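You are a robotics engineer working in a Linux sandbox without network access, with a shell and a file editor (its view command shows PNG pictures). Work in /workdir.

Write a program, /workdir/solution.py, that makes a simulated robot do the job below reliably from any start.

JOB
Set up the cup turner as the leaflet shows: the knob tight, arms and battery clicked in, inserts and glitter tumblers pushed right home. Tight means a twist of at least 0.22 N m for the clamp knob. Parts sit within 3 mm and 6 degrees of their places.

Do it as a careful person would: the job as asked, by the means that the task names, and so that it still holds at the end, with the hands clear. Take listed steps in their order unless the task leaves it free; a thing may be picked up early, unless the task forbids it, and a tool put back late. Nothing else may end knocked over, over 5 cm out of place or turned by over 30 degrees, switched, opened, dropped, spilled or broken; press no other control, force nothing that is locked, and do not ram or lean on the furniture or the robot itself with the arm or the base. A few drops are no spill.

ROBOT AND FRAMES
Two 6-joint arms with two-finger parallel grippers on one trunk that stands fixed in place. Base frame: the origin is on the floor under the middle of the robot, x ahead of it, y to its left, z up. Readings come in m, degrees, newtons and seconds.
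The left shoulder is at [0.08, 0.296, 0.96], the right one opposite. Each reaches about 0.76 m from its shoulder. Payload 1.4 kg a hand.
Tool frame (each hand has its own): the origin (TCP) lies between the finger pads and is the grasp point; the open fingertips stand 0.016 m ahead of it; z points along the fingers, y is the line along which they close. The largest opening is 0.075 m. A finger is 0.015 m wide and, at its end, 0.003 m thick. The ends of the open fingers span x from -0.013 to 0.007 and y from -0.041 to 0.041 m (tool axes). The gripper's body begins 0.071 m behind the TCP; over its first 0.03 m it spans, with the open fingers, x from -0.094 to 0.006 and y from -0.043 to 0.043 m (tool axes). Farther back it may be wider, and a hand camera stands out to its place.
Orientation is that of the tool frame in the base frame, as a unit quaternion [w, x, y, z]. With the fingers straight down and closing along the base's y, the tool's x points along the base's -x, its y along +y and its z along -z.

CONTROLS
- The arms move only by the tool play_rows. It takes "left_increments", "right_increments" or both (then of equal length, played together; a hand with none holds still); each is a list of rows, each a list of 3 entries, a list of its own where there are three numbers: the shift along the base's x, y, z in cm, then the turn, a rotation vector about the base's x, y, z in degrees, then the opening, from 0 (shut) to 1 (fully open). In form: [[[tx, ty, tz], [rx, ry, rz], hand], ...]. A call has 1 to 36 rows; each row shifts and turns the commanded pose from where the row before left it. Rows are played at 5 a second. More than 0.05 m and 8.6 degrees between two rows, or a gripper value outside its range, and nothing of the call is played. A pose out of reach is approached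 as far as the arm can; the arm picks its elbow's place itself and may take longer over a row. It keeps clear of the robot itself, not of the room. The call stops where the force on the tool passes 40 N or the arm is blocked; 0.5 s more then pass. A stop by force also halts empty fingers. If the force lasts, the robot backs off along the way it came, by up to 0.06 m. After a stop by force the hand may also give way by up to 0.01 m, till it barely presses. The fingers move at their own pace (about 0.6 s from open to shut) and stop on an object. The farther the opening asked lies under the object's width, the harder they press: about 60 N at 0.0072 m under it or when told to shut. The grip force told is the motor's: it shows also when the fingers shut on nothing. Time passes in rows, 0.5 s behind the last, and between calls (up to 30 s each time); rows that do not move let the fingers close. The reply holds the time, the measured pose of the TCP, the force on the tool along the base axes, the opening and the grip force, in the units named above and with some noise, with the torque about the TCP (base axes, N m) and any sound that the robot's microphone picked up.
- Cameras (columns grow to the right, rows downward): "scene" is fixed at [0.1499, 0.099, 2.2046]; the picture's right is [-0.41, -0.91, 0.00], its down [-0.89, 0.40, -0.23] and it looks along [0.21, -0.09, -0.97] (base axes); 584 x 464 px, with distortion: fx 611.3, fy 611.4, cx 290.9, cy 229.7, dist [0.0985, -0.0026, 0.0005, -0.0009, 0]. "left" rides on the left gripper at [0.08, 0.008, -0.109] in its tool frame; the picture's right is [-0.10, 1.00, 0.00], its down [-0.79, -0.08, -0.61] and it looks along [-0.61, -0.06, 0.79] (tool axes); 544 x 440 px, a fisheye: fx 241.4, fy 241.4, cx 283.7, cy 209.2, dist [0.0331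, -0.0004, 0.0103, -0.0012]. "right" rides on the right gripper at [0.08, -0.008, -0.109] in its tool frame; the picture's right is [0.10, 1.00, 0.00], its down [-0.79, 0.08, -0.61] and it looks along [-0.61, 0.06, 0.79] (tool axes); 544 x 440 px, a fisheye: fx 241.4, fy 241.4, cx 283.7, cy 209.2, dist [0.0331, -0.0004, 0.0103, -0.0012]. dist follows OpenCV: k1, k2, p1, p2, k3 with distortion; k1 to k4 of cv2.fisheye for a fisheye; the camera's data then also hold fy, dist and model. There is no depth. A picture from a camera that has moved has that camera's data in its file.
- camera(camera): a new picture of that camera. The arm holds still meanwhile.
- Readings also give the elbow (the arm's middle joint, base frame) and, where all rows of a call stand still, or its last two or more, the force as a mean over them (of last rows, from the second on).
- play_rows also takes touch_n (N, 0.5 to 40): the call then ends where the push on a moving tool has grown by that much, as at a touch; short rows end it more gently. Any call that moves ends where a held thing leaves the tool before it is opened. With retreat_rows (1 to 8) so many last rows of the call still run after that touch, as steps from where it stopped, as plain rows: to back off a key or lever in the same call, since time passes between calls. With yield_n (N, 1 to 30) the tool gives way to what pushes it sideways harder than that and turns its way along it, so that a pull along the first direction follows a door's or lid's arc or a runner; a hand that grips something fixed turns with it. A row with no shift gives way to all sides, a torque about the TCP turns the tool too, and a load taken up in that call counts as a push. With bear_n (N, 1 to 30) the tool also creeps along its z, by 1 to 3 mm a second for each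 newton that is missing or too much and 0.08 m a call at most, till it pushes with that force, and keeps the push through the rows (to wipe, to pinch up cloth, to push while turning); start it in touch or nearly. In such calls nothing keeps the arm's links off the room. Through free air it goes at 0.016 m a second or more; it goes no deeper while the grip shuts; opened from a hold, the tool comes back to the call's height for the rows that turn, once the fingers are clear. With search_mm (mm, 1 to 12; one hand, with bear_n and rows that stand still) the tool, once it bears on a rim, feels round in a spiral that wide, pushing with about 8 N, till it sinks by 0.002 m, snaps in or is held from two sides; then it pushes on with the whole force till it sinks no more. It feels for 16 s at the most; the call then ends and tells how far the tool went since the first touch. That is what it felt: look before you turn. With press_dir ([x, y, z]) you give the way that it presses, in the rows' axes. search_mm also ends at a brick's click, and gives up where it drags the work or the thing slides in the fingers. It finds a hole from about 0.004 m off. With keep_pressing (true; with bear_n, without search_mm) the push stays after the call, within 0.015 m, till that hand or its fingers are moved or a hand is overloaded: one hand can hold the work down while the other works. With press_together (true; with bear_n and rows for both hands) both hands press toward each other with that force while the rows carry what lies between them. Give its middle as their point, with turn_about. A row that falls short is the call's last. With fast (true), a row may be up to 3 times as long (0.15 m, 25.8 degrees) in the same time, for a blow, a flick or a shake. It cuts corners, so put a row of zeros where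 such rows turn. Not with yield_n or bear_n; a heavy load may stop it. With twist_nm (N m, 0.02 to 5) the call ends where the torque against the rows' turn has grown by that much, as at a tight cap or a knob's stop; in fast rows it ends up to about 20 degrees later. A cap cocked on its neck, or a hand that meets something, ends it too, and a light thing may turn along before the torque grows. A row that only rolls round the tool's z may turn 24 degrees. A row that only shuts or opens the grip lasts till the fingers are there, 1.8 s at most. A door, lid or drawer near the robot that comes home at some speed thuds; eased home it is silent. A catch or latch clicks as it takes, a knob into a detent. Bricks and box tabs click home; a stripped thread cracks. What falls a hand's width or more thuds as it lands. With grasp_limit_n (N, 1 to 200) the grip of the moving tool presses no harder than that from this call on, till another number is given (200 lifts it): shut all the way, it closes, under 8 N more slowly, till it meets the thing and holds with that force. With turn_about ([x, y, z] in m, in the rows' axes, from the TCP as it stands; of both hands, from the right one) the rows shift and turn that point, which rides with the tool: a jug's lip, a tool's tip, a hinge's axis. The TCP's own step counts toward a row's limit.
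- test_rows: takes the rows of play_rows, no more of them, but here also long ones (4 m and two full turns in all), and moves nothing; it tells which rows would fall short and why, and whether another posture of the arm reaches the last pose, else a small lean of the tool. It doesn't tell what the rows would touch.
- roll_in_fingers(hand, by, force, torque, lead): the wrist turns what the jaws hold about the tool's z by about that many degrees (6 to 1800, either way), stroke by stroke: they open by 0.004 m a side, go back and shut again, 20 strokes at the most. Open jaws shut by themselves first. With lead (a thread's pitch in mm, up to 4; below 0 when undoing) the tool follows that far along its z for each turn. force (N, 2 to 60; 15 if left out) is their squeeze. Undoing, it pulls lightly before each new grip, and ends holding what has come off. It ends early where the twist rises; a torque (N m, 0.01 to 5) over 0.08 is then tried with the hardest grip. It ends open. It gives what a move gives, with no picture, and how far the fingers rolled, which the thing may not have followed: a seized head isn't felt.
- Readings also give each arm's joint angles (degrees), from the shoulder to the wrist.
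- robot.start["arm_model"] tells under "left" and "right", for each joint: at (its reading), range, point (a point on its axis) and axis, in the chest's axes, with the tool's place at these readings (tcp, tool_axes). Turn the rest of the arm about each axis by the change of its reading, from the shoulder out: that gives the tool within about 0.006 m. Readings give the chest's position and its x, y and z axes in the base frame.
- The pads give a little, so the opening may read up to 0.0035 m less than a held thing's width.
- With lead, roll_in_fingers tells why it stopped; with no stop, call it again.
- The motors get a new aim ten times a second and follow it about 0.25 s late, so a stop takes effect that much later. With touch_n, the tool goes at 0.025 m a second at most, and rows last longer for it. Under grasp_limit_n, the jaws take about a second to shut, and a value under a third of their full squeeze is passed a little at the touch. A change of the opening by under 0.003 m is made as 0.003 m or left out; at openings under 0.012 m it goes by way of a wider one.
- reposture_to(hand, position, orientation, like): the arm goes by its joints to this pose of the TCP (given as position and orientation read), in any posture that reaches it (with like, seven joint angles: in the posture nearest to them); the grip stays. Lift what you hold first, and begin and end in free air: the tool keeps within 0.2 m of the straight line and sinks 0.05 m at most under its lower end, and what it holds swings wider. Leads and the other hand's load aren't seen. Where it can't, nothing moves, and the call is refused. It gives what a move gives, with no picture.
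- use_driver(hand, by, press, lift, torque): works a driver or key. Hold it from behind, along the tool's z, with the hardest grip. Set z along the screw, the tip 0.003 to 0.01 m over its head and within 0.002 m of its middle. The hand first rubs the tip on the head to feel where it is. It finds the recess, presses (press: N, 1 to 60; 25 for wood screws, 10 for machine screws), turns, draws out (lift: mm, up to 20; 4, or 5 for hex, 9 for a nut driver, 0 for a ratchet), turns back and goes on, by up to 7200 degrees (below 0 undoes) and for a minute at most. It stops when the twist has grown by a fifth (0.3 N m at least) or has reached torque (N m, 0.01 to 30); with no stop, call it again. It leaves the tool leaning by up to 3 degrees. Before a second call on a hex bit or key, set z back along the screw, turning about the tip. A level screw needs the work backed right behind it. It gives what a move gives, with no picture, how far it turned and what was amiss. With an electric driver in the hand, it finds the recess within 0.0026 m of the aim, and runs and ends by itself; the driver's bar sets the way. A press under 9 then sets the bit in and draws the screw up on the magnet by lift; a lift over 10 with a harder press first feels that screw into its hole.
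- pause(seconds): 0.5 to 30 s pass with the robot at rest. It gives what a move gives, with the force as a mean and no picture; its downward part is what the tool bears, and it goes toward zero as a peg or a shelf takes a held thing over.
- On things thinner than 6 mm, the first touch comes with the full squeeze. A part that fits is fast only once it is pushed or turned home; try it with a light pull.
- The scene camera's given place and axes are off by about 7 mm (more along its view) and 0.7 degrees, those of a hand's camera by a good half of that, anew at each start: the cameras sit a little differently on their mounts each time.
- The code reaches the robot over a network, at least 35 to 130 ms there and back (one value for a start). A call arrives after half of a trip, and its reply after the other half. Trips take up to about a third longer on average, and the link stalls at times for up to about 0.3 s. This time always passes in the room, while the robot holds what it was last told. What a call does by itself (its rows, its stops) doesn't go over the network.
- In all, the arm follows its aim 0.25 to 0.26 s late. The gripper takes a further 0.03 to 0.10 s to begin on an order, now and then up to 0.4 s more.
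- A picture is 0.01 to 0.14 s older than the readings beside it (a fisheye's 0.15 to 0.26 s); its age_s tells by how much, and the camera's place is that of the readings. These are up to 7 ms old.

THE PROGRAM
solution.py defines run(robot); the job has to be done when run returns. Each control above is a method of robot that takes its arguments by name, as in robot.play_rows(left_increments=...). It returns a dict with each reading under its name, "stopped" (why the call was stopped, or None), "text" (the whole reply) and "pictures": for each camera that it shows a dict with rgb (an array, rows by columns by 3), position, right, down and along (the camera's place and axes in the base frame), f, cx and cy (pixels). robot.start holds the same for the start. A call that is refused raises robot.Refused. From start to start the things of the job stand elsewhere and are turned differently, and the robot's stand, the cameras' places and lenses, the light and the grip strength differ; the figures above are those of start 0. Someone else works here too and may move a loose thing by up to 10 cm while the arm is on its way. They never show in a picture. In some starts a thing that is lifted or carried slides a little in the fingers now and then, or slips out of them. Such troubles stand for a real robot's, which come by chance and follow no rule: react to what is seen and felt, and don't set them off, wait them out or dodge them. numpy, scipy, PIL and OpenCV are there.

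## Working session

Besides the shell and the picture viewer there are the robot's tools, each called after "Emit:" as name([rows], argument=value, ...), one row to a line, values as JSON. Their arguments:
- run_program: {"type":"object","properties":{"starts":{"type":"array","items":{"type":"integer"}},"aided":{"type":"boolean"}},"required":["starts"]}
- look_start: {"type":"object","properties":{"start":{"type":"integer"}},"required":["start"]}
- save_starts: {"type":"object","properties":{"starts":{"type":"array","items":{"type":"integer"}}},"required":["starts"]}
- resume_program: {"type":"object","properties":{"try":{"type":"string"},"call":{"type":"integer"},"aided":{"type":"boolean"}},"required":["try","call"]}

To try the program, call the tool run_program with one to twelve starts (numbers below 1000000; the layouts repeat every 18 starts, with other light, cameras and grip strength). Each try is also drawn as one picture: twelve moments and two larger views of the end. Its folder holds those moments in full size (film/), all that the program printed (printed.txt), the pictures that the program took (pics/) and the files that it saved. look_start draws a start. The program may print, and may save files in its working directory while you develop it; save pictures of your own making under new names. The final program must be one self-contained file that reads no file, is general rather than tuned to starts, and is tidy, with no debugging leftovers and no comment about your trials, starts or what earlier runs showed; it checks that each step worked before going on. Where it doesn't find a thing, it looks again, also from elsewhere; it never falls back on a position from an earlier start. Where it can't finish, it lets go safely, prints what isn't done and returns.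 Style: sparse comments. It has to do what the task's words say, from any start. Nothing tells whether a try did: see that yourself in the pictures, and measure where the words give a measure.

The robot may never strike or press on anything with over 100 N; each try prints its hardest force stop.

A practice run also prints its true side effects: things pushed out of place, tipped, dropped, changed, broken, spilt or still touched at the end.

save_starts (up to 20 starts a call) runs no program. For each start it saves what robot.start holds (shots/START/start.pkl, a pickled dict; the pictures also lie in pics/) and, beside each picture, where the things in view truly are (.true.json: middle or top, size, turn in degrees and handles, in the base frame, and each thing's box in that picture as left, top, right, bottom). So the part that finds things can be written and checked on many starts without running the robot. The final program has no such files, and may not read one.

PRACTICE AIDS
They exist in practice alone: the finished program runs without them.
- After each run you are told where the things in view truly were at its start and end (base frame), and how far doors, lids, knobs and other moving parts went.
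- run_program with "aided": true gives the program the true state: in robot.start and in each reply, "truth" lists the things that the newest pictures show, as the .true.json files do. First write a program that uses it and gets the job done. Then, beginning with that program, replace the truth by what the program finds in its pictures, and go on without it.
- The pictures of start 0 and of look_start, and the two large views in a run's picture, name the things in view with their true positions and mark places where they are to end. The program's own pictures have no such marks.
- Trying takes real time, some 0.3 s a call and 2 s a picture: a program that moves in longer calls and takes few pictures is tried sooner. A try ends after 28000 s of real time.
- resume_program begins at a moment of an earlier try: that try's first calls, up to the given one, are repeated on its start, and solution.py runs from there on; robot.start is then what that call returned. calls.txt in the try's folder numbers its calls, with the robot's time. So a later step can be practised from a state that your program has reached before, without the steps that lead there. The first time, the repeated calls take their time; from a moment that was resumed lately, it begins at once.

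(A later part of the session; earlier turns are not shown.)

Emit:
run_program(starts=[290,291,292,293,294,295,296,297,298,299,300,301], aided=false)

```text
start 290: the program ran to its end; ended at 1522 s after 941 calls; force stops 0; side effects: none; picture: runs/043_start290/film.png
truly, at the start (base frame, m): turner base middle [0.427, 0.028, 0.807], turned -88.0 degrees; turner motor middle [0.497, 0.188, 0.779], turned -88.0 degrees; drip pan middle [0.579, 0.225, 0.756], turned 179.0 degrees; cup insert middle [0.327, 0.276, 0.778], turned -88.0 degrees; glitter tumbler middle [0.454, -0.277, 0.783], turned -88.0 degrees; turner motor middle [0.491, -0.166, 0.779], turned 2.0 degrees; drip pan middle [0.326, -0.43, 0.754], turned -126.0 degrees; cup insert middle [0.343, -0.28, 0.778], turned -88.0 degrees; glitter tumbler middle [0.438, 0.279, 0.783], turned -88.0 degrees; clamp bar middle [0.29, 0.042, 0.753], turned -88.0 degrees; turner arm middle [0.344, 0.171, 0.76], turned -88.0 degrees; turner arm middle [0.353, -0.173, 0.76], turned -88.0 degrees; clamp knob middle [0.258, -0.109, 0.758], turned 179.0 degrees; battery pack middle [0.596, -0.243, 0.763], turned 10.0 degrees; cup rest middle [0.409, -0.278, 0.753], turned -88.0 degrees; work board middle [0.421, 0.001, 0.744], turned -88.0 degrees
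truly, at the end (base frame, m): turner base middle [0.43, 0.029, 0.807], turned -88.0 degrees; turner motor middle [0.481, 0.098, 0.811], turned -88.0 degrees; drip pan middle [0.396, 0.096, 0.773], turned -88.0 degrees; glitter tumbler middle [0.403, 0.096, 0.818], turned -88.0 degrees; turner motor middle [0.484, 0.002, 0.811], turned -88.0 degrees; drip pan middle [0.398, 0.0, 0.773], turned -88.0 degrees; glitter tumbler middle [0.405, 0.0, 0.818], turned -88.0 degrees; clamp bar middle [0.491, 0.05, 0.847], turned -89.0 degrees; turner arm middle [0.412, 0.096, 0.82], turned -88.0 degrees; turner arm middle [0.415, 0.0, 0.82], turned -88.0 degrees; clamp knob middle [0.491, 0.05, 0.862], turned 43.0 degrees; battery pack middle [0.494, -0.061, 0.786], turned -88.0 degrees; cup rest middle [0.409, -0.278, 0.753], turned -88.0 degrees; cup rest middle [0.393, 0.278, 0.753], turned -89.0 degrees
The cup turner is set up.

start 291: the program ran to its end; ended at 1519 s after 961 calls; force stops 0; side effects: none; picture: runs/043_start291/film.png
truly, at the start (base frame, m): turner base middle [0.528, 0.016, 0.807], turned -91.0 degrees; turner motor middle [0.597, 0.2, 0.779], turned -91.0 degrees; drip pan middle [0.37, 0.386, 0.756], turned 97.0 degrees; cup insert middle [0.431, 0.295, 0.778], turned -91.0 degrees; glitter tumbler middle [0.534, -0.262, 0.783], turned -91.0 degrees; turner motor middle [0.576, -0.154, 0.779], turned -1.0 degrees; drip pan middle [0.373, -0.36, 0.756], turned -95.0 degrees; cup insert middle [0.423, -0.261, 0.778], turned -91.0 degrees; glitter tumbler middle [0.542, 0.294, 0.783], turned -91.0 degrees; clamp bar middle [0.384, 0.063, 0.753], turned -91.0 degrees; turner arm middle [0.443, 0.189, 0.76], turned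 -91.0 degrees; turner arm middle [0.438, -0.155, 0.76], turned -91.0 degrees; clamp knob middle [0.322, -0.132, 0.755], turned 82.0 degrees; battery pack middle [0.33, -0.237, 0.761], turned 179.0 degrees; cup rest middle [0.489, -0.262, 0.753], turned -91.0 degrees; work board middle [0.513, 0.016, 0.744], turned -91.0 degrees
truly, at the end (base frame, m): turner base middle [0.433, 0.042, 0.807], turned -90.0 degrees; turner motor middle [0.487, 0.109, 0.811], turned -90.0 degrees; drip pan middle [0.401, 0.11, 0.773], turned 90.0 degrees; glitter tumbler middle [0.409, 0.11, 0.818], turned -90.0 degrees; turner motor middle [0.486, 0.013, 0.811], turned -90.0 degrees; drip pan middle [0.401, 0.014, 0.773], turned -91.0 degrees; glitter tumbler middle [0.409, 0.014, 0.818], turned -90.0 degrees; clamp bar middle [0.496, 0.061, 0.847], turned -90.0 degrees; clamp knob middle [0.495, 0.061, 0.862], turned -140.0 degrees; battery pack middle [0.494, -0.051, 0.786], turned -91.0 degrees; cup rest middle [0.49, -0.261, 0.753], turned -91.0 degrees; cup rest middle [0.497, 0.294, 0.753], turned -91.0 degrees
left drip pan: the pan fell from the left hand
The cup turner is set up.

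start 292: the program ran to its end; ended at 1353 s after 902 calls; force stops 0; side effects: none; picture: runs/043_start292/film.png
truly, at the start (base frame, m): turner base middle [0.459, 0.116, 0.807], turned -90.0 degrees; turner motor middle [0.525, 0.301, 0.779], turned -90.0 degrees; drip pan middle [0.483, 0.499, 0.756], turned -128.0 degrees; cup insert middle [0.358, 0.394, 0.778], turned -90.0 degrees; glitter tumbler middle [0.47, -0.162, 0.783], turned -90.0 degrees; turner motor middle [0.51, -0.053, 0.779], turned 0.0 degrees; drip pan middle [0.34, -0.289, 0.756], turned 134.0 degrees; cup insert middle [0.359, -0.162, 0.778], turned -90.0 degrees; glitter tumbler middle [0.469, 0.394, 0.783], turned -90.0 degrees; clamp bar middle [0.285, 0.286, 0.753], turned -94.0 degrees; turner arm middle [0.371, 0.288, 0.76], turned -90.0 degrees; turner arm middle [0.372, -0.056, 0.76], turned -90.0 degrees; clamp knob middle [0.278, 0.09, 0.758], turned -117.0 degrees; battery pack middle [0.607, -0.205, 0.763], turned 6.0 degrees; cup rest middle [0.424, 0.394, 0.753], turned -90.0 degrees; work board middle [0.444, 0.116, 0.744], turned -90.0 degrees
truly, at the end (base frame, m): turner base middle [0.462, 0.117, 0.807], turned -90.0 degrees; turner motor middle [0.515, 0.185, 0.811], turned -90.0 degrees; drip pan middle [0.429, 0.185, 0.773], turned -90.0 degrees; glitter tumbler middle [0.437, 0.185, 0.818], turned -89.0 degrees; turner motor middle [0.515, 0.089, 0.811], turned -90.0 degrees; drip pan middle [0.429, 0.09, 0.773], turned 90.0 degrees; glitter tumbler middle [0.438, 0.089, 0.818], turned -90.0 degrees; clamp bar middle [0.524, 0.137, 0.847], turned 90.0 degrees; turner arm middle [0.446, 0.185, 0.82], turned -90.0 degrees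; turner arm middle [0.446, 0.089, 0.82], turned -90.0 degrees; clamp knob middle [0.524, 0.137, 0.862], turned -64.0 degrees; battery pack middle [0.524, 0.025, 0.786], turned -90.0 degrees; cup rest middle [0.424, 0.394, 0.753], turned -90.0 degrees; cup rest middle [0.425, -0.162, 0.753], turned -90.0 degrees
battery: the battery didn't go in
The cup turner is set up.

start 293: the program ran to its end; ended at 1492 s after 963 calls; force stops 0; side effects: none; picture: runs/043_start293/film.png
truly, at the start (base frame, m): turner base middle [0.424, 0.026, 0.807], turned -90.0 degrees; turner motor middle [0.491, 0.211, 0.779], turned -90.0 degrees; drip pan middle [0.458, 0.426, 0.756], turned -21.0 degrees; cup insert middle [0.324, 0.305, 0.778], turned -90.0 degrees; glitter tumbler middle [0.433, -0.252, 0.783], turned -90.0 degrees; turner motor middle [0.473, -0.143, 0.779], turned 0.0 degrees; drip pan middle [0.501, -0.385, 0.756], turned 29.0 degrees; cup insert middle [0.322, -0.251, 0.778], turned -90.0 degrees; glitter tumbler middle [0.435, 0.304, 0.783], turned -90.0 degrees; clamp bar middle [0.279, 0.072, 0.753], turned -90.0 degrees; turner arm middle [0.337, 0.199, 0.76], turned -90.0 degrees; turner arm middle [0.336, -0.145, 0.76], turned -90.0 degrees; clamp knob middle [0.21, -0.077, 0.755], turned 76.0 degrees; battery pack middle [0.27, -0.354, 0.763], turned -2.0 degrees; cup rest middle [0.388, -0.252, 0.753], turned -90.0 degrees; work board middle [0.409, 0.026, 0.744], turned -90.0 degrees
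truly, at the end (base frame, m): turner base middle [0.424, 0.027, 0.807], turned -93.0 degrees; turner motor middle [0.48, 0.093, 0.811], turned -93.0 degrees; drip pan middle [0.395, 0.097, 0.773], turned -93.0 degrees; glitter tumbler middle [0.403, 0.097, 0.818], turned -93.0 degrees; turner motor middle [0.476, -0.003, 0.811], turned -93.0 degrees; drip pan middle [0.391, 0.001, 0.773], turned 87.0 degrees; glitter tumbler middle [0.398, 0.001, 0.818], turned -93.0 degrees; clamp bar middle [0.486, 0.045, 0.847], turned -93.0 degrees; turner arm middle [0.411, 0.096, 0.82], turned -93.0 degrees; turner arm middle [0.407, 0.0, 0.82], turned -93.0 degrees; clamp knob middle [0.487, 0.045, 0.862], turned -32.0 degrees; battery pack middle [0.481, -0.067, 0.786], turned -93.0 degrees; cup rest middle [0.388, -0.251, 0.753], turned -90.0 degrees; cup rest middle [0.39, 0.305, 0.753], turned -91.0 degrees
The cup turner is set up.

start 294: the program ran to its end; ended at 1938 s after 1197 calls; force stops 0; side effects: none; picture: runs/043_start294/film.png
truly, at the start (base frame, m): turner base middle [0.495, 0.166, 0.807], turned 176.0 degrees; turner motor middle [0.553, 0.318, 0.779], turned -92.0 degrees; drip pan middle [0.353, 0.539, 0.756], turned -174.0 degrees; cup insert middle [0.389, 0.417, 0.778], turned -92.0 degrees; glitter tumbler middle [0.482, -0.143, 0.783], turned -92.0 degrees; turner motor middle [0.526, -0.035, 0.779], turned -2.0 degrees; drip pan middle [0.299, 0.095, 0.756], turned 164.0 degrees; cup insert middle [0.371, -0.139, 0.778], turned -92.0 degrees; glitter tumbler middle [0.5, 0.413, 0.783], turned -92.0 degrees; clamp bar middle [0.293, 0.247, 0.751], turned 95.0 degrees; turner arm middle [0.399, 0.31, 0.76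], turned -92.0 degrees; turner arm middle [0.388, -0.034, 0.76], turned -92.0 degrees; clamp knob middle [0.264, -0.052, 0.755], turned -90.0 degrees; battery pack middle [0.448, -0.219, 0.763], turned -9.0 degrees; cup rest middle [0.455, 0.414, 0.753], turned -92.0 degrees; work board middle [0.466, 0.136, 0.744], turned -92.0 degrees
truly, at the end (base frame, m): turner base middle [0.43, 0.089, 0.807], turned -100.0 degrees; turner motor middle [0.494, 0.146, 0.811], turned -100.0 degrees; drip pan middle [0.411, 0.162, 0.773], turned 80.0 degrees; glitter tumbler middle [0.418, 0.16, 0.818], turned -100.0 degrees; turner motor middle [0.477, 0.051, 0.811], turned -100.0 degrees; drip pan middle [0.393, 0.067, 0.773], turned -100.0 degrees; glitter tumbler middle [0.401, 0.065, 0.818], turned -100.0 degrees; clamp bar middle [0.494, 0.097, 0.847], turned -100.0 degrees; turner arm middle [0.409, 0.064, 0.82], turned -100.0 degrees; turner arm middle [0.426, 0.158, 0.82], turned -100.0 degrees; clamp knob middle [0.494, 0.097, 0.862], turned 24.0 degrees; battery pack middle [0.474, -0.013, 0.786], turned -100.0 degrees; cup rest middle [0.456, 0.419, 0.753], turned -92.0 degrees; cup rest middle [0.438, -0.141, 0.753], turned -92.0 degrees
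right drip pan: the base has been moved
The cup turner is set up.

start 295: the program ran to its end; ended at 1427 s after 979 calls; force stops 0; side effects: none; picture: runs/043_start295/film.png
truly, at the start (base frame, m): turner base middle [0.478, 0.105, 0.807], turned -88.0 degrees; turner motor middle [0.539, 0.291, 0.779], turned -88.0 degrees; drip pan middle [0.471, 0.494, 0.756], turned 101.0 degrees; cup insert middle [0.369, 0.38, 0.778], turned -88.0 degrees; glitter tumbler middle [0.496, -0.173, 0.783], turned -88.0 degrees; turner motor middle [0.533, -0.063, 0.779], turned 2.0 degrees; drip pan middle [0.645, -0.23, 0.756], turned 152.0 degrees; cup insert middle [0.385, -0.176, 0.778], turned -88.0 degrees; glitter tumbler middle [0.48, 0.383, 0.783], turned -88.0 degrees; clamp bar middle [0.332, 0.145, 0.753], turned -88.0 degrees; turner arm middle [0.386, 0.274, 0.76], turned -88.0 degrees; turner arm middle [0.395, -0.07, 0.76], turned -88.0 degrees; clamp knob middle [0.273, 0.0, 0.75], turned -160.0 degrees; battery pack middle [0.437, -0.314, 0.762], turned -88.0 degrees; cup rest middle [0.435, 0.381, 0.753], turned -88.0 degrees; work board middle [0.463, 0.104, 0.744], turned -88.0 degrees
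truly, at the end (base frame, m): turner base middle [0.479, 0.106, 0.807], turned -90.0 degrees; turner motor middle [0.532, 0.174, 0.811], turned -90.0 degrees; drip pan middle [0.447, 0.174, 0.773], turned 90.0 degrees; glitter tumbler middle [0.455, 0.174, 0.818], turned -90.0 degrees; turner motor middle [0.532, 0.079, 0.811], turned -90.0 degrees; drip pan middle [0.447, 0.079, 0.773], turned 90.0 degrees; glitter tumbler middle [0.455, 0.079, 0.818], turned -90.0 degrees; clamp bar middle [0.541, 0.126, 0.847], turned 90.0 degrees; turner arm middle [0.463, 0.174, 0.82], turned -90.0 degrees; turner arm middle [0.463, 0.079, 0.82], turned -90.0 degrees; clamp knob middle [0.541, 0.126, 0.862], turned -138.0 degrees; battery pack middle [0.541, 0.014, 0.786], turned -90.0 degrees; cup rest middle [0.436, 0.381, 0.753], turned -88.0 degrees; cup rest middle [0.451, -0.174, 0.753], turned -88.0 degrees
right drip pan: the pan fell from the right hand
right drip pan: the right hand was held up on its way
left arm: no free way for the right hand
left arm: no free way for the right hand
battery: the battery didn't go in
The cup turner is set up.

start 296: the program ran to its end; ended at 1597 s after 1029 calls; force stops 0; side effects: none; picture: runs/043_start296/film.png
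truly, at the start (base frame, m): turner base middle [0.426, 0.065, 0.807], turned -91.0 degrees; turner motor middle [0.494, 0.249, 0.779], turned -91.0 degrees; drip pan middle [0.344, 0.483, 0.756], turned 9.0 degrees; cup insert middle [0.328, 0.344, 0.778], turned -91.0 degrees; glitter tumbler middle [0.432, -0.213, 0.783], turned -91.0 degrees; turner motor middle [0.474, -0.105, 0.779], turned -1.0 degrees; drip pan middle [0.254, -0.297, 0.756], turned -84.0 degrees; cup insert middle [0.321, -0.212, 0.778], turned -91.0 degrees; glitter tumbler middle [0.439, 0.343, 0.783], turned -91.0 degrees; clamp bar middle [0.281, 0.112, 0.753], turned -91.0 degrees; turner arm middle [0.341, 0.238, 0.76], turned -91.0 degrees; turner arm middle [0.336, -0.106, 0.76], turned -91.0 degrees; clamp knob middle [0.22, -0.065, 0.754], turned -126.0 degrees; battery pack middle [0.551, -0.125, 0.763], turned 16.0 degrees; cup rest middle [0.394, 0.343, 0.753], turned -91.0 degrees; work board middle [0.411, 0.065, 0.744], turned -91.0 degrees
truly, at the end (base frame, m): turner base middle [0.411, 0.089, 0.807], turned -96.0 degrees; turner motor middle [0.472, 0.15, 0.811], turned -96.0 degrees; drip pan middle [0.387, 0.159, 0.773], turned -96.0 degrees; glitter tumbler middle [0.394, 0.159, 0.818], turned -96.0 degrees; turner motor middle [0.461, 0.055, 0.811], turned -96.0 degrees; drip pan middle [0.376, 0.065, 0.773], turned 84.0 degrees; glitter tumbler middle [0.384, 0.064, 0.818], turned -96.0 degrees; clamp bar middle [0.475, 0.102, 0.847], turned 84.0 degrees; turner arm middle [0.403, 0.158, 0.82], turned -96.0 degrees; turner arm middle [0.393, 0.063, 0.82], turned -96.0 degrees; clamp knob middle [0.475, 0.102, 0.862], turned 4.0 degrees; battery pack middle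 [0.463, -0.009, 0.787], turned -97.0 degrees; cup rest middle [0.395, 0.343, 0.753], turned -91.0 degrees; cup rest middle [0.388, -0.213, 0.753], turned -91.0 degrees
clamp knob: the base has been moved
The cup turner is set up.

start 297: the program ran to its end; ended at 1584 s after 995 calls; force stops 0; side effects: none; picture: runs/043_start297/film.png
truly, at the start (base frame, m): turner base middle [0.432, 0.08, 0.807], turned -176.0 degrees; turner motor middle [0.482, 0.227, 0.779], turned -91.0 degrees; drip pan middle [0.437, 0.437, 0.756], turned -3.0 degrees; cup insert middle [0.318, 0.324, 0.778], turned -91.0 degrees; glitter tumbler middle [0.415, -0.235, 0.783], turned -91.0 degrees; turner motor middle [0.458, -0.127, 0.779], turned -1.0 degrees; drip pan middle [0.423, -0.347, 0.756], turned 56.0 degrees; cup insert middle [0.304, -0.232, 0.778], turned -91.0 degrees; glitter tumbler middle [0.429, 0.321, 0.783], turned -91.0 degrees; clamp bar middle [0.268, 0.092, 0.753], turned -91.0 degrees; turner arm middle [0.329, 0.218, 0.76], turned -91.0 degrees; turner arm middle [0.32, -0.126, 0.76], turned -91.0 degrees; clamp knob middle [0.235, -0.017, 0.758], turned 101.0 degrees; battery pack middle [0.567, -0.24, 0.761], turned -1.0 degrees; cup rest middle [0.37, -0.234, 0.753], turned -91.0 degrees; work board middle [0.397, 0.044, 0.744], turned -91.0 degrees
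truly, at the end (base frame, m): turner base middle [0.43, 0.056, 0.807], turned -92.0 degrees; turner motor middle [0.486, 0.122, 0.811], turned -92.0 degrees; drip pan middle [0.401, 0.125, 0.773], turned -92.0 degrees; glitter tumbler middle [0.408, 0.125, 0.818], turned -92.0 degrees; turner motor middle [0.483, 0.027, 0.811], turned -92.0 degrees; drip pan middle [0.397, 0.029, 0.773], turned 88.0 degrees; glitter tumbler middle [0.405, 0.03, 0.818], turned -92.0 degrees; clamp bar middle [0.493, 0.074, 0.847], turned 88.0 degrees; turner arm middle [0.417, 0.125, 0.82], turned -92.0 degrees; turner arm middle [0.414, 0.029, 0.82], turned -92.0 degrees; clamp knob middle [0.493, 0.074, 0.862], turned -124.0 degrees; battery pack middle [0.489, -0.037, 0.787], turned -92.0 degrees; cup rest middle [0.384, 0.322, 0.753], turned -92.0 degrees; cup rest middle [0.371, -0.233, 0.753], turned -91.0 degrees
The cup turner is set up.

start 298: the program ran to its end; ended at 1491 s after 980 calls; force stops 0; side effects: none; picture: runs/043_start298/film.png
truly, at the start (base frame, m): turner base middle [0.532, -0.024, 0.807], turned -90.0 degrees; turner motor middle [0.598, 0.16, 0.779], turned -90.0 degrees; drip pan middle [0.432, 0.402, 0.755], turned -119.0 degrees; cup insert middle [0.432, 0.254, 0.778], turned -90.0 degrees; glitter tumbler middle [0.54, -0.302, 0.783], turned -90.0 degrees; turner motor middle [0.581, -0.193, 0.779], turned 0.0 degrees; drip pan middle [0.673, -0.377, 0.756], turned -179.0 degrees; cup insert middle [0.429, -0.302, 0.778], turned -90.0 degrees; glitter tumbler middle [0.543, 0.254, 0.783], turned -90.0 degrees; clamp bar middle [0.387, 0.021, 0.753], turned -90.0 degrees; turner arm middle [0.445, 0.148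, 0.76], turned -90.0 degrees; turner arm middle [0.443, -0.196, 0.76], turned -90.0 degrees; clamp knob middle [0.397, -0.145, 0.758], turned 75.0 degrees; battery pack middle [0.328, -0.273, 0.76], turned 180.0 degrees; cup rest middle [0.495, -0.302, 0.753], turned -90.0 degrees; work board middle [0.517, -0.024, 0.744], turned -90.0 degrees
truly, at the end (base frame, m): turner base middle [0.42, -0.007, 0.806], turned -90.0 degrees; turner motor middle [0.473, 0.061, 0.811], turned -90.0 degrees; drip pan middle [0.389, 0.061, 0.772], turned -90.0 degrees; glitter tumbler middle [0.395, 0.061, 0.817], turned -90.0 degrees; turner motor middle [0.473, -0.035, 0.811], turned -90.0 degrees; drip pan middle [0.388, -0.035, 0.772], turned 90.0 degrees; glitter tumbler middle [0.395, -0.034, 0.817], turned -90.0 degrees; clamp bar middle [0.481, 0.013, 0.847], turned -90.0 degrees; turner arm middle [0.404, 0.061, 0.819], turned -90.0 degrees; turner arm middle [0.404, -0.035, 0.819], turned -90.0 degrees; clamp knob middle [0.481, 0.013, 0.862], turned 89.0 degrees; battery pack middle [0.482, -0.099, 0.786], turned -90.0 degrees; cup rest middle [0.496, -0.302, 0.753], turned -90.0 degrees; cup rest middle [0.498, 0.253, 0.753], turned -90.0 degrees
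The cup turner is set up.

start 299: the program ran to its end; ended at 1532 s after 945 calls; force stops 0; side effects: none; picture: runs/043_start299/film.png
truly, at the start (base frame, m): turner base middle [0.442, 0.114, 0.807], turned 89.0 degrees; turner motor middle [0.491, 0.277, 0.779], turned -90.0 degrees; drip pan middle [0.401, 0.505, 0.756], turned 5.0 degrees; cup insert middle [0.324, 0.37, 0.778], turned -90.0 degrees; glitter tumbler middle [0.435, -0.186, 0.783], turned -90.0 degrees; turner motor middle [0.475, -0.077, 0.779], turned 0.0 degrees; drip pan middle [0.589, -0.294, 0.755], turned 171.0 degrees; cup insert middle [0.324, -0.186, 0.778], turned -90.0 degrees; glitter tumbler middle [0.435, 0.37, 0.783], turned -90.0 degrees; clamp bar middle [0.25, 0.127, 0.753], turned 75.0 degrees; turner arm middle [0.337, 0.264, 0.76], turned -90.0 degrees; turner arm middle [0.338, -0.08, 0.76], turned -90.0 degrees; clamp knob middle [0.268, 0.014, 0.758], turned 61.0 degrees; battery pack middle [0.537, -0.108, 0.763], turned 27.0 degrees; work board middle [0.41, 0.092, 0.744], turned -90.0 degrees; cup rest middle [0.39, 0.37, 0.753], turned -90.0 degrees
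truly, at the end (base frame, m): turner base middle [0.432, 0.077, 0.807], turned -90.0 degrees; turner motor middle [0.485, 0.145, 0.811], turned -90.0 degrees; drip pan middle [0.4, 0.145, 0.773], turned -90.0 degrees; glitter tumbler middle [0.408, 0.146, 0.818], turned -90.0 degrees; turner motor middle [0.486, 0.049, 0.811], turned -90.0 degrees; drip pan middle [0.401, 0.05, 0.773], turned -90.0 degrees; glitter tumbler middle [0.407, 0.049, 0.818], turned -90.0 degrees; clamp bar middle [0.494, 0.097, 0.847], turned 90.0 degrees; turner arm middle [0.417, 0.145, 0.82], turned -90.0 degrees; turner arm middle [0.417, 0.049, 0.82], turned -90.0 degrees; clamp knob middle [0.494, 0.097, 0.862], turned 100.0 degrees; battery pack middle [0.494, -0.014, 0.787], turned -90.0 degrees; cup rest middle [0.39, 0.37, 0.753], turned -90.0 degrees; cup rest middle [0.39, -0.186, 0.753], turned -90.0 degrees
The cup turner is set up.

start 300: the program ran to its end; ended at 1423 s after 926 calls; force stops 0; side effects: none; picture: runs/043_start300/film.png
truly, at the start (base frame, m): turner base middle [0.483, 0.063, 0.807], turned -93.0 degrees; turner motor middle [0.559, 0.244, 0.779], turned -93.0 degrees; drip pan middle [0.535, 0.477, 0.756], turned 173.0 degrees; cup insert middle [0.397, 0.346, 0.778], turned -93.0 degrees; glitter tumbler middle [0.478, -0.215, 0.783], turned -93.0 degrees; turner motor middle [0.524, -0.108, 0.779], turned -3.0 degrees; drip pan middle [0.455, -0.316, 0.756], turned 175.0 degrees; cup insert middle [0.367, -0.209, 0.778], turned -93.0 degrees; glitter tumbler middle [0.508, 0.34, 0.783], turned -93.0 degrees; clamp bar middle [0.34, 0.116, 0.753], turned -93.0 degrees; turner arm middle [0.405, 0.24, 0.76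], turned -93.0 degrees; turner arm middle [0.386, -0.104, 0.76], turned -93.0 degrees; clamp knob middle [0.301, 0.01, 0.758], turned -16.0 degrees; battery pack middle [0.587, -0.297, 0.763], turned 12.0 degrees; cup rest middle [0.433, -0.213, 0.753], turned -93.0 degrees; cup rest middle [0.463, 0.343, 0.753], turned -93.0 degrees
truly, at the end (base frame, m): turner base middle [0.47, 0.082, 0.807], turned -93.0 degrees; turner motor middle [0.526, 0.147, 0.811], turned -93.0 degrees; drip pan middle [0.442, 0.152, 0.773], turned 87.0 degrees; glitter tumbler middle [0.449, 0.151, 0.818], turned -93.0 degrees; turner motor middle [0.521, 0.052, 0.811], turned -93.0 degrees; drip pan middle [0.436, 0.056, 0.773], turned 87.0 degrees; glitter tumbler middle [0.444, 0.056, 0.818], turned -93.0 degrees; clamp bar middle [0.533, 0.099, 0.847], turned 87.0 degrees; turner arm middle [0.457, 0.151, 0.82], turned -93.0 degrees; turner arm middle [0.452, 0.055, 0.82], turned -93.0 degrees; clamp knob middle [0.533, 0.099, 0.862], turned -12.0 degrees; battery pack middle [0.526, -0.013, 0.786], turned -93.0 degrees; cup rest middle [0.464, 0.342, 0.753], turned -93.0 degrees; cup rest middle [0.433, -0.213, 0.753], turned -93.0 degrees
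The cup turner is set up.

start 301: the program ran to its end; ended at 1619 s after 1024 calls; force stops 0; side effects: none; picture: runs/043_start301/film.png
truly, at the start (base frame, m): turner base middle [0.442, 0.019, 0.807], turned 176.0 degrees; turner motor middle [0.456, 0.206, 0.779], turned -91.0 degrees; drip pan middle [0.385, 0.411, 0.756], turned -53.0 degrees; cup insert middle [0.291, 0.301, 0.778], turned -91.0 degrees; glitter tumbler middle [0.395, -0.257, 0.783], turned -91.0 degrees; turner motor middle [0.436, -0.148, 0.779], turned -1.0 degrees; drip pan middle [0.503, -0.396, 0.756], turned -102.0 degrees; cup insert middle [0.284, -0.255, 0.778], turned -91.0 degrees; glitter tumbler middle [0.402, 0.299, 0.783], turned -91.0 degrees; clamp bar middle [0.207, 0.113, 0.753], turned -98.0 degrees; turner arm middle [0.303, 0.195, 0.76], turned -91.0 degrees; turner arm middle [0.299, -0.149, 0.76], turned -91.0 degrees; clamp knob middle [0.219, -0.087, 0.758], turned -162.0 degrees; battery pack middle [0.529, -0.297, 0.763], turned 3.0 degrees; cup rest middle [0.35, -0.256, 0.753], turned -91.0 degrees; work board middle [0.373, 0.022, 0.744], turned -91.0 degrees
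truly, at the end (base frame, m): turner base middle [0.418, 0.019, 0.807], turned -91.0 degrees; turner motor middle [0.472, 0.086, 0.811], turned -91.0 degrees; drip pan middle [0.387, 0.087, 0.773], turned -90.0 degrees; glitter tumbler middle [0.395, 0.087, 0.818], turned -91.0 degrees; turner motor middle [0.471, -0.01, 0.811], turned -91.0 degrees; drip pan middle [0.386, -0.009, 0.773], turned -91.0 degrees; glitter tumbler middle [0.394, -0.009, 0.818], turned -91.0 degrees; clamp bar middle [0.481, 0.038, 0.847], turned -91.0 degrees; turner arm middle [0.403, 0.087, 0.82], turned -91.0 degrees; turner arm middle [0.403, -0.009, 0.82], turned -91.0 degrees; clamp knob middle [0.481, 0.038, 0.862], turned -150.0 degrees; battery pack middle [0.48, -0.074, 0.786], turned -91.0 degrees; cup rest middle [0.35, -0.256, 0.753], turned -91.0 degrees; cup rest middle [0.357, 0.3, 0.753], turned -91.0 degrees
clamp bar: the bar has slid in the fingers
The cup turner is set up.
```

```bash
cd /workdir; cmp solution.py bak/final_o.py && echo same; wc -l solution.py; ls runs | tail -15; ls runs/043_start290; grep -n "open(\|pickle\|truth\|imwrite\|\.save(" solution.py | head
```

```text
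same
2702 solution.py
041_start283
041_start284
041_start286
043_start290
043_start291
043_start292
043_start293
043_start294
043_start295
043_start296
043_start297
043_start298
043_start299
043_start300
043_start301
calls.txt
film
film.png
pics
printed.txt
solution.py
```

View /workdir/runs/043_start295/film.png

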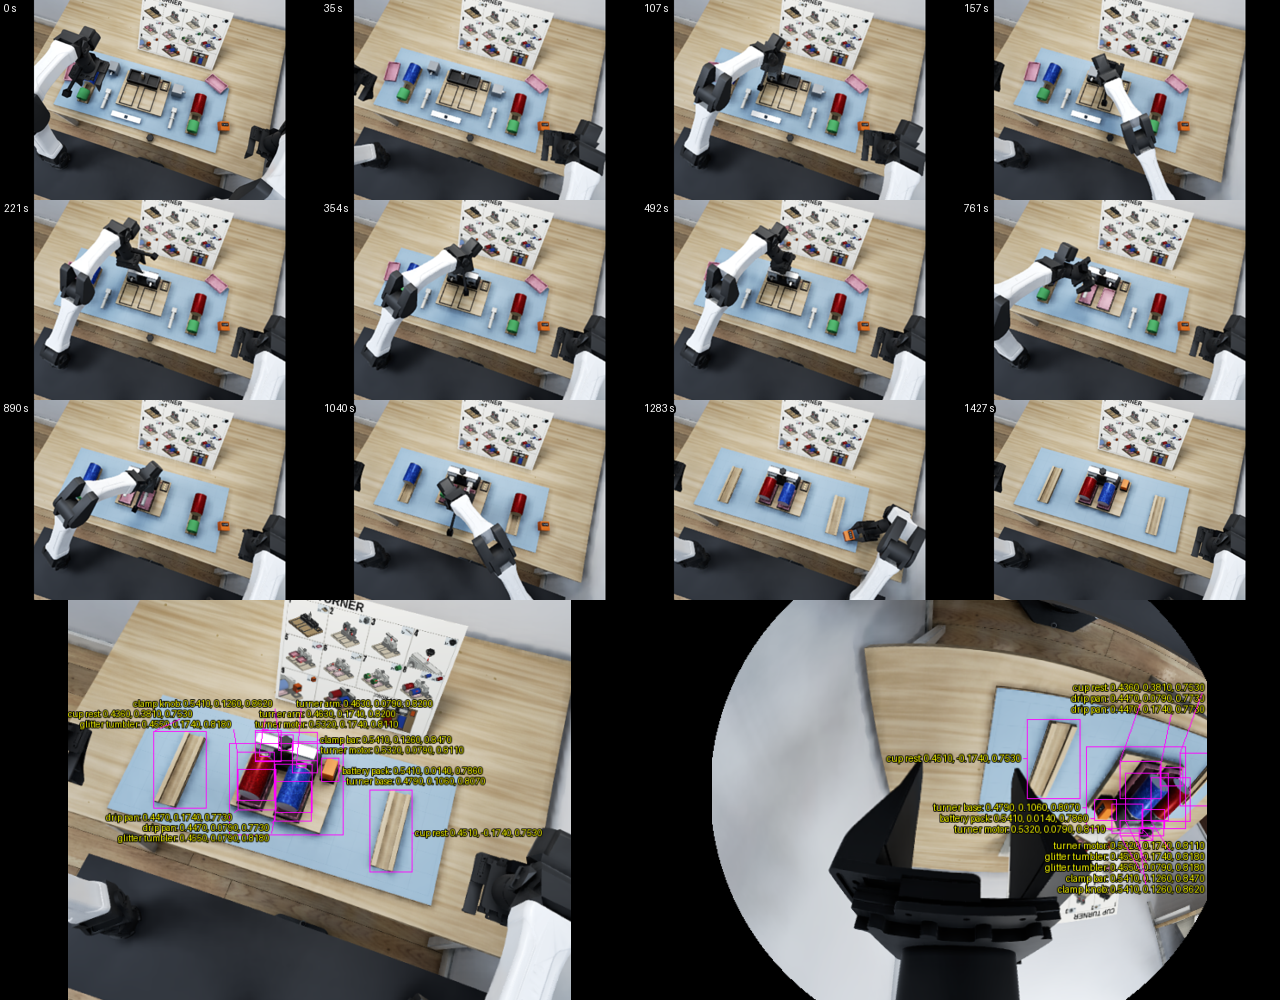

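```bash
cd /workdir; ls runs/043_start290/film; python3 - <<'E'
from PIL import Image, ImageDraw
import glob
ims=[]
for k in range(290,302):
    fs=sorted(glob.glob(f'runs/043_start{k}/film/*'))
    im=Image.open(fs[-1]).convert('RGB')
    print(k,fs[-1],im.size)
    ims.append((k,im))
E
for k in $(seq 290 301); do echo "== $k"; cat runs/043_start$k/printed.txt; done
```

```text
00_0s.png
01_38s.png
02_107s.png
03_152s.png
04_239s.png
05_339s.png
06_530s.png
07_738s.png
08_910s.png
09_1065s.png
10_1312s.png
11_1522s.png
290 runs/043_start290/film/11_1522s.png (640, 400)
291 runs/043_start291/film/11_1519s.png (640, 400)
292 runs/043_start292/film/11_1353s.png (640, 400)
293 runs/043_start293/film/11_1492s.png (640, 400)
294 runs/043_start294/film/11_1938s.png (640, 400)
295 runs/043_start295/film/11_1427s.png (640, 400)
296 runs/043_start296/film/11_1597s.png (640, 400)
297 runs/043_start297/film/11_1584s.png (640, 400)
298 runs/043_start298/film/11_1491s.png (640, 400)
299 runs/043_start299/film/11_1532s.png (640, 400)
300 runs/043_start300/film/11_1423s.png (640, 400)
301 runs/043_start301/film/11_1619s.png (640, 400)
== 290
The cup turner is set up.
== 291
left drip pan: the pan fell from the left hand
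The cup turner is set up.
== 292
battery: the battery didn't go in
The cup turner is set up.
== 293
The cup turner is set up.
== 294
right drip pan: the base has been moved
The cup turner is set up.
== 295
right drip pan: the pan fell from the right hand
right drip pan: the right hand was held up on its way
left arm: no free way for the right hand
left arm: no free way for the right hand
battery: the battery didn't go in
The cup turner is set up.
== 296
clamp knob: the base has been moved
The cup turner is set up.
== 297
The cup turner is set up.
== 298
The cup turner is set up.
== 299
The cup turner is set up.
== 300
The cup turner is set up.
== 301
clamp bar: the bar has slid in the fingers
The cup turner is set up.
```

```bash
cd /workdir; python3 - <<'E'
from PIL import Image, ImageDraw
import glob
W,H=480,380
M=Image.new('RGB',(W*4,H*3))
for i,k in enumerate(range(290,302)):
    fs=sorted(glob.glob(f'runs/043_start{k}/film/*'))
    im=Image.open(fs[-1]).convert('RGB').crop((68,0,572,400)).resize((W,H),Image.LANCZOS)
    ImageDraw.Draw(im).text((5,5),str(k),fill=(255,255,0))
    M.paste(im,((i%4)*W,(i//4)*H))
M.save('/tmp/ends043.png')
E
```

```text
(no output)
```

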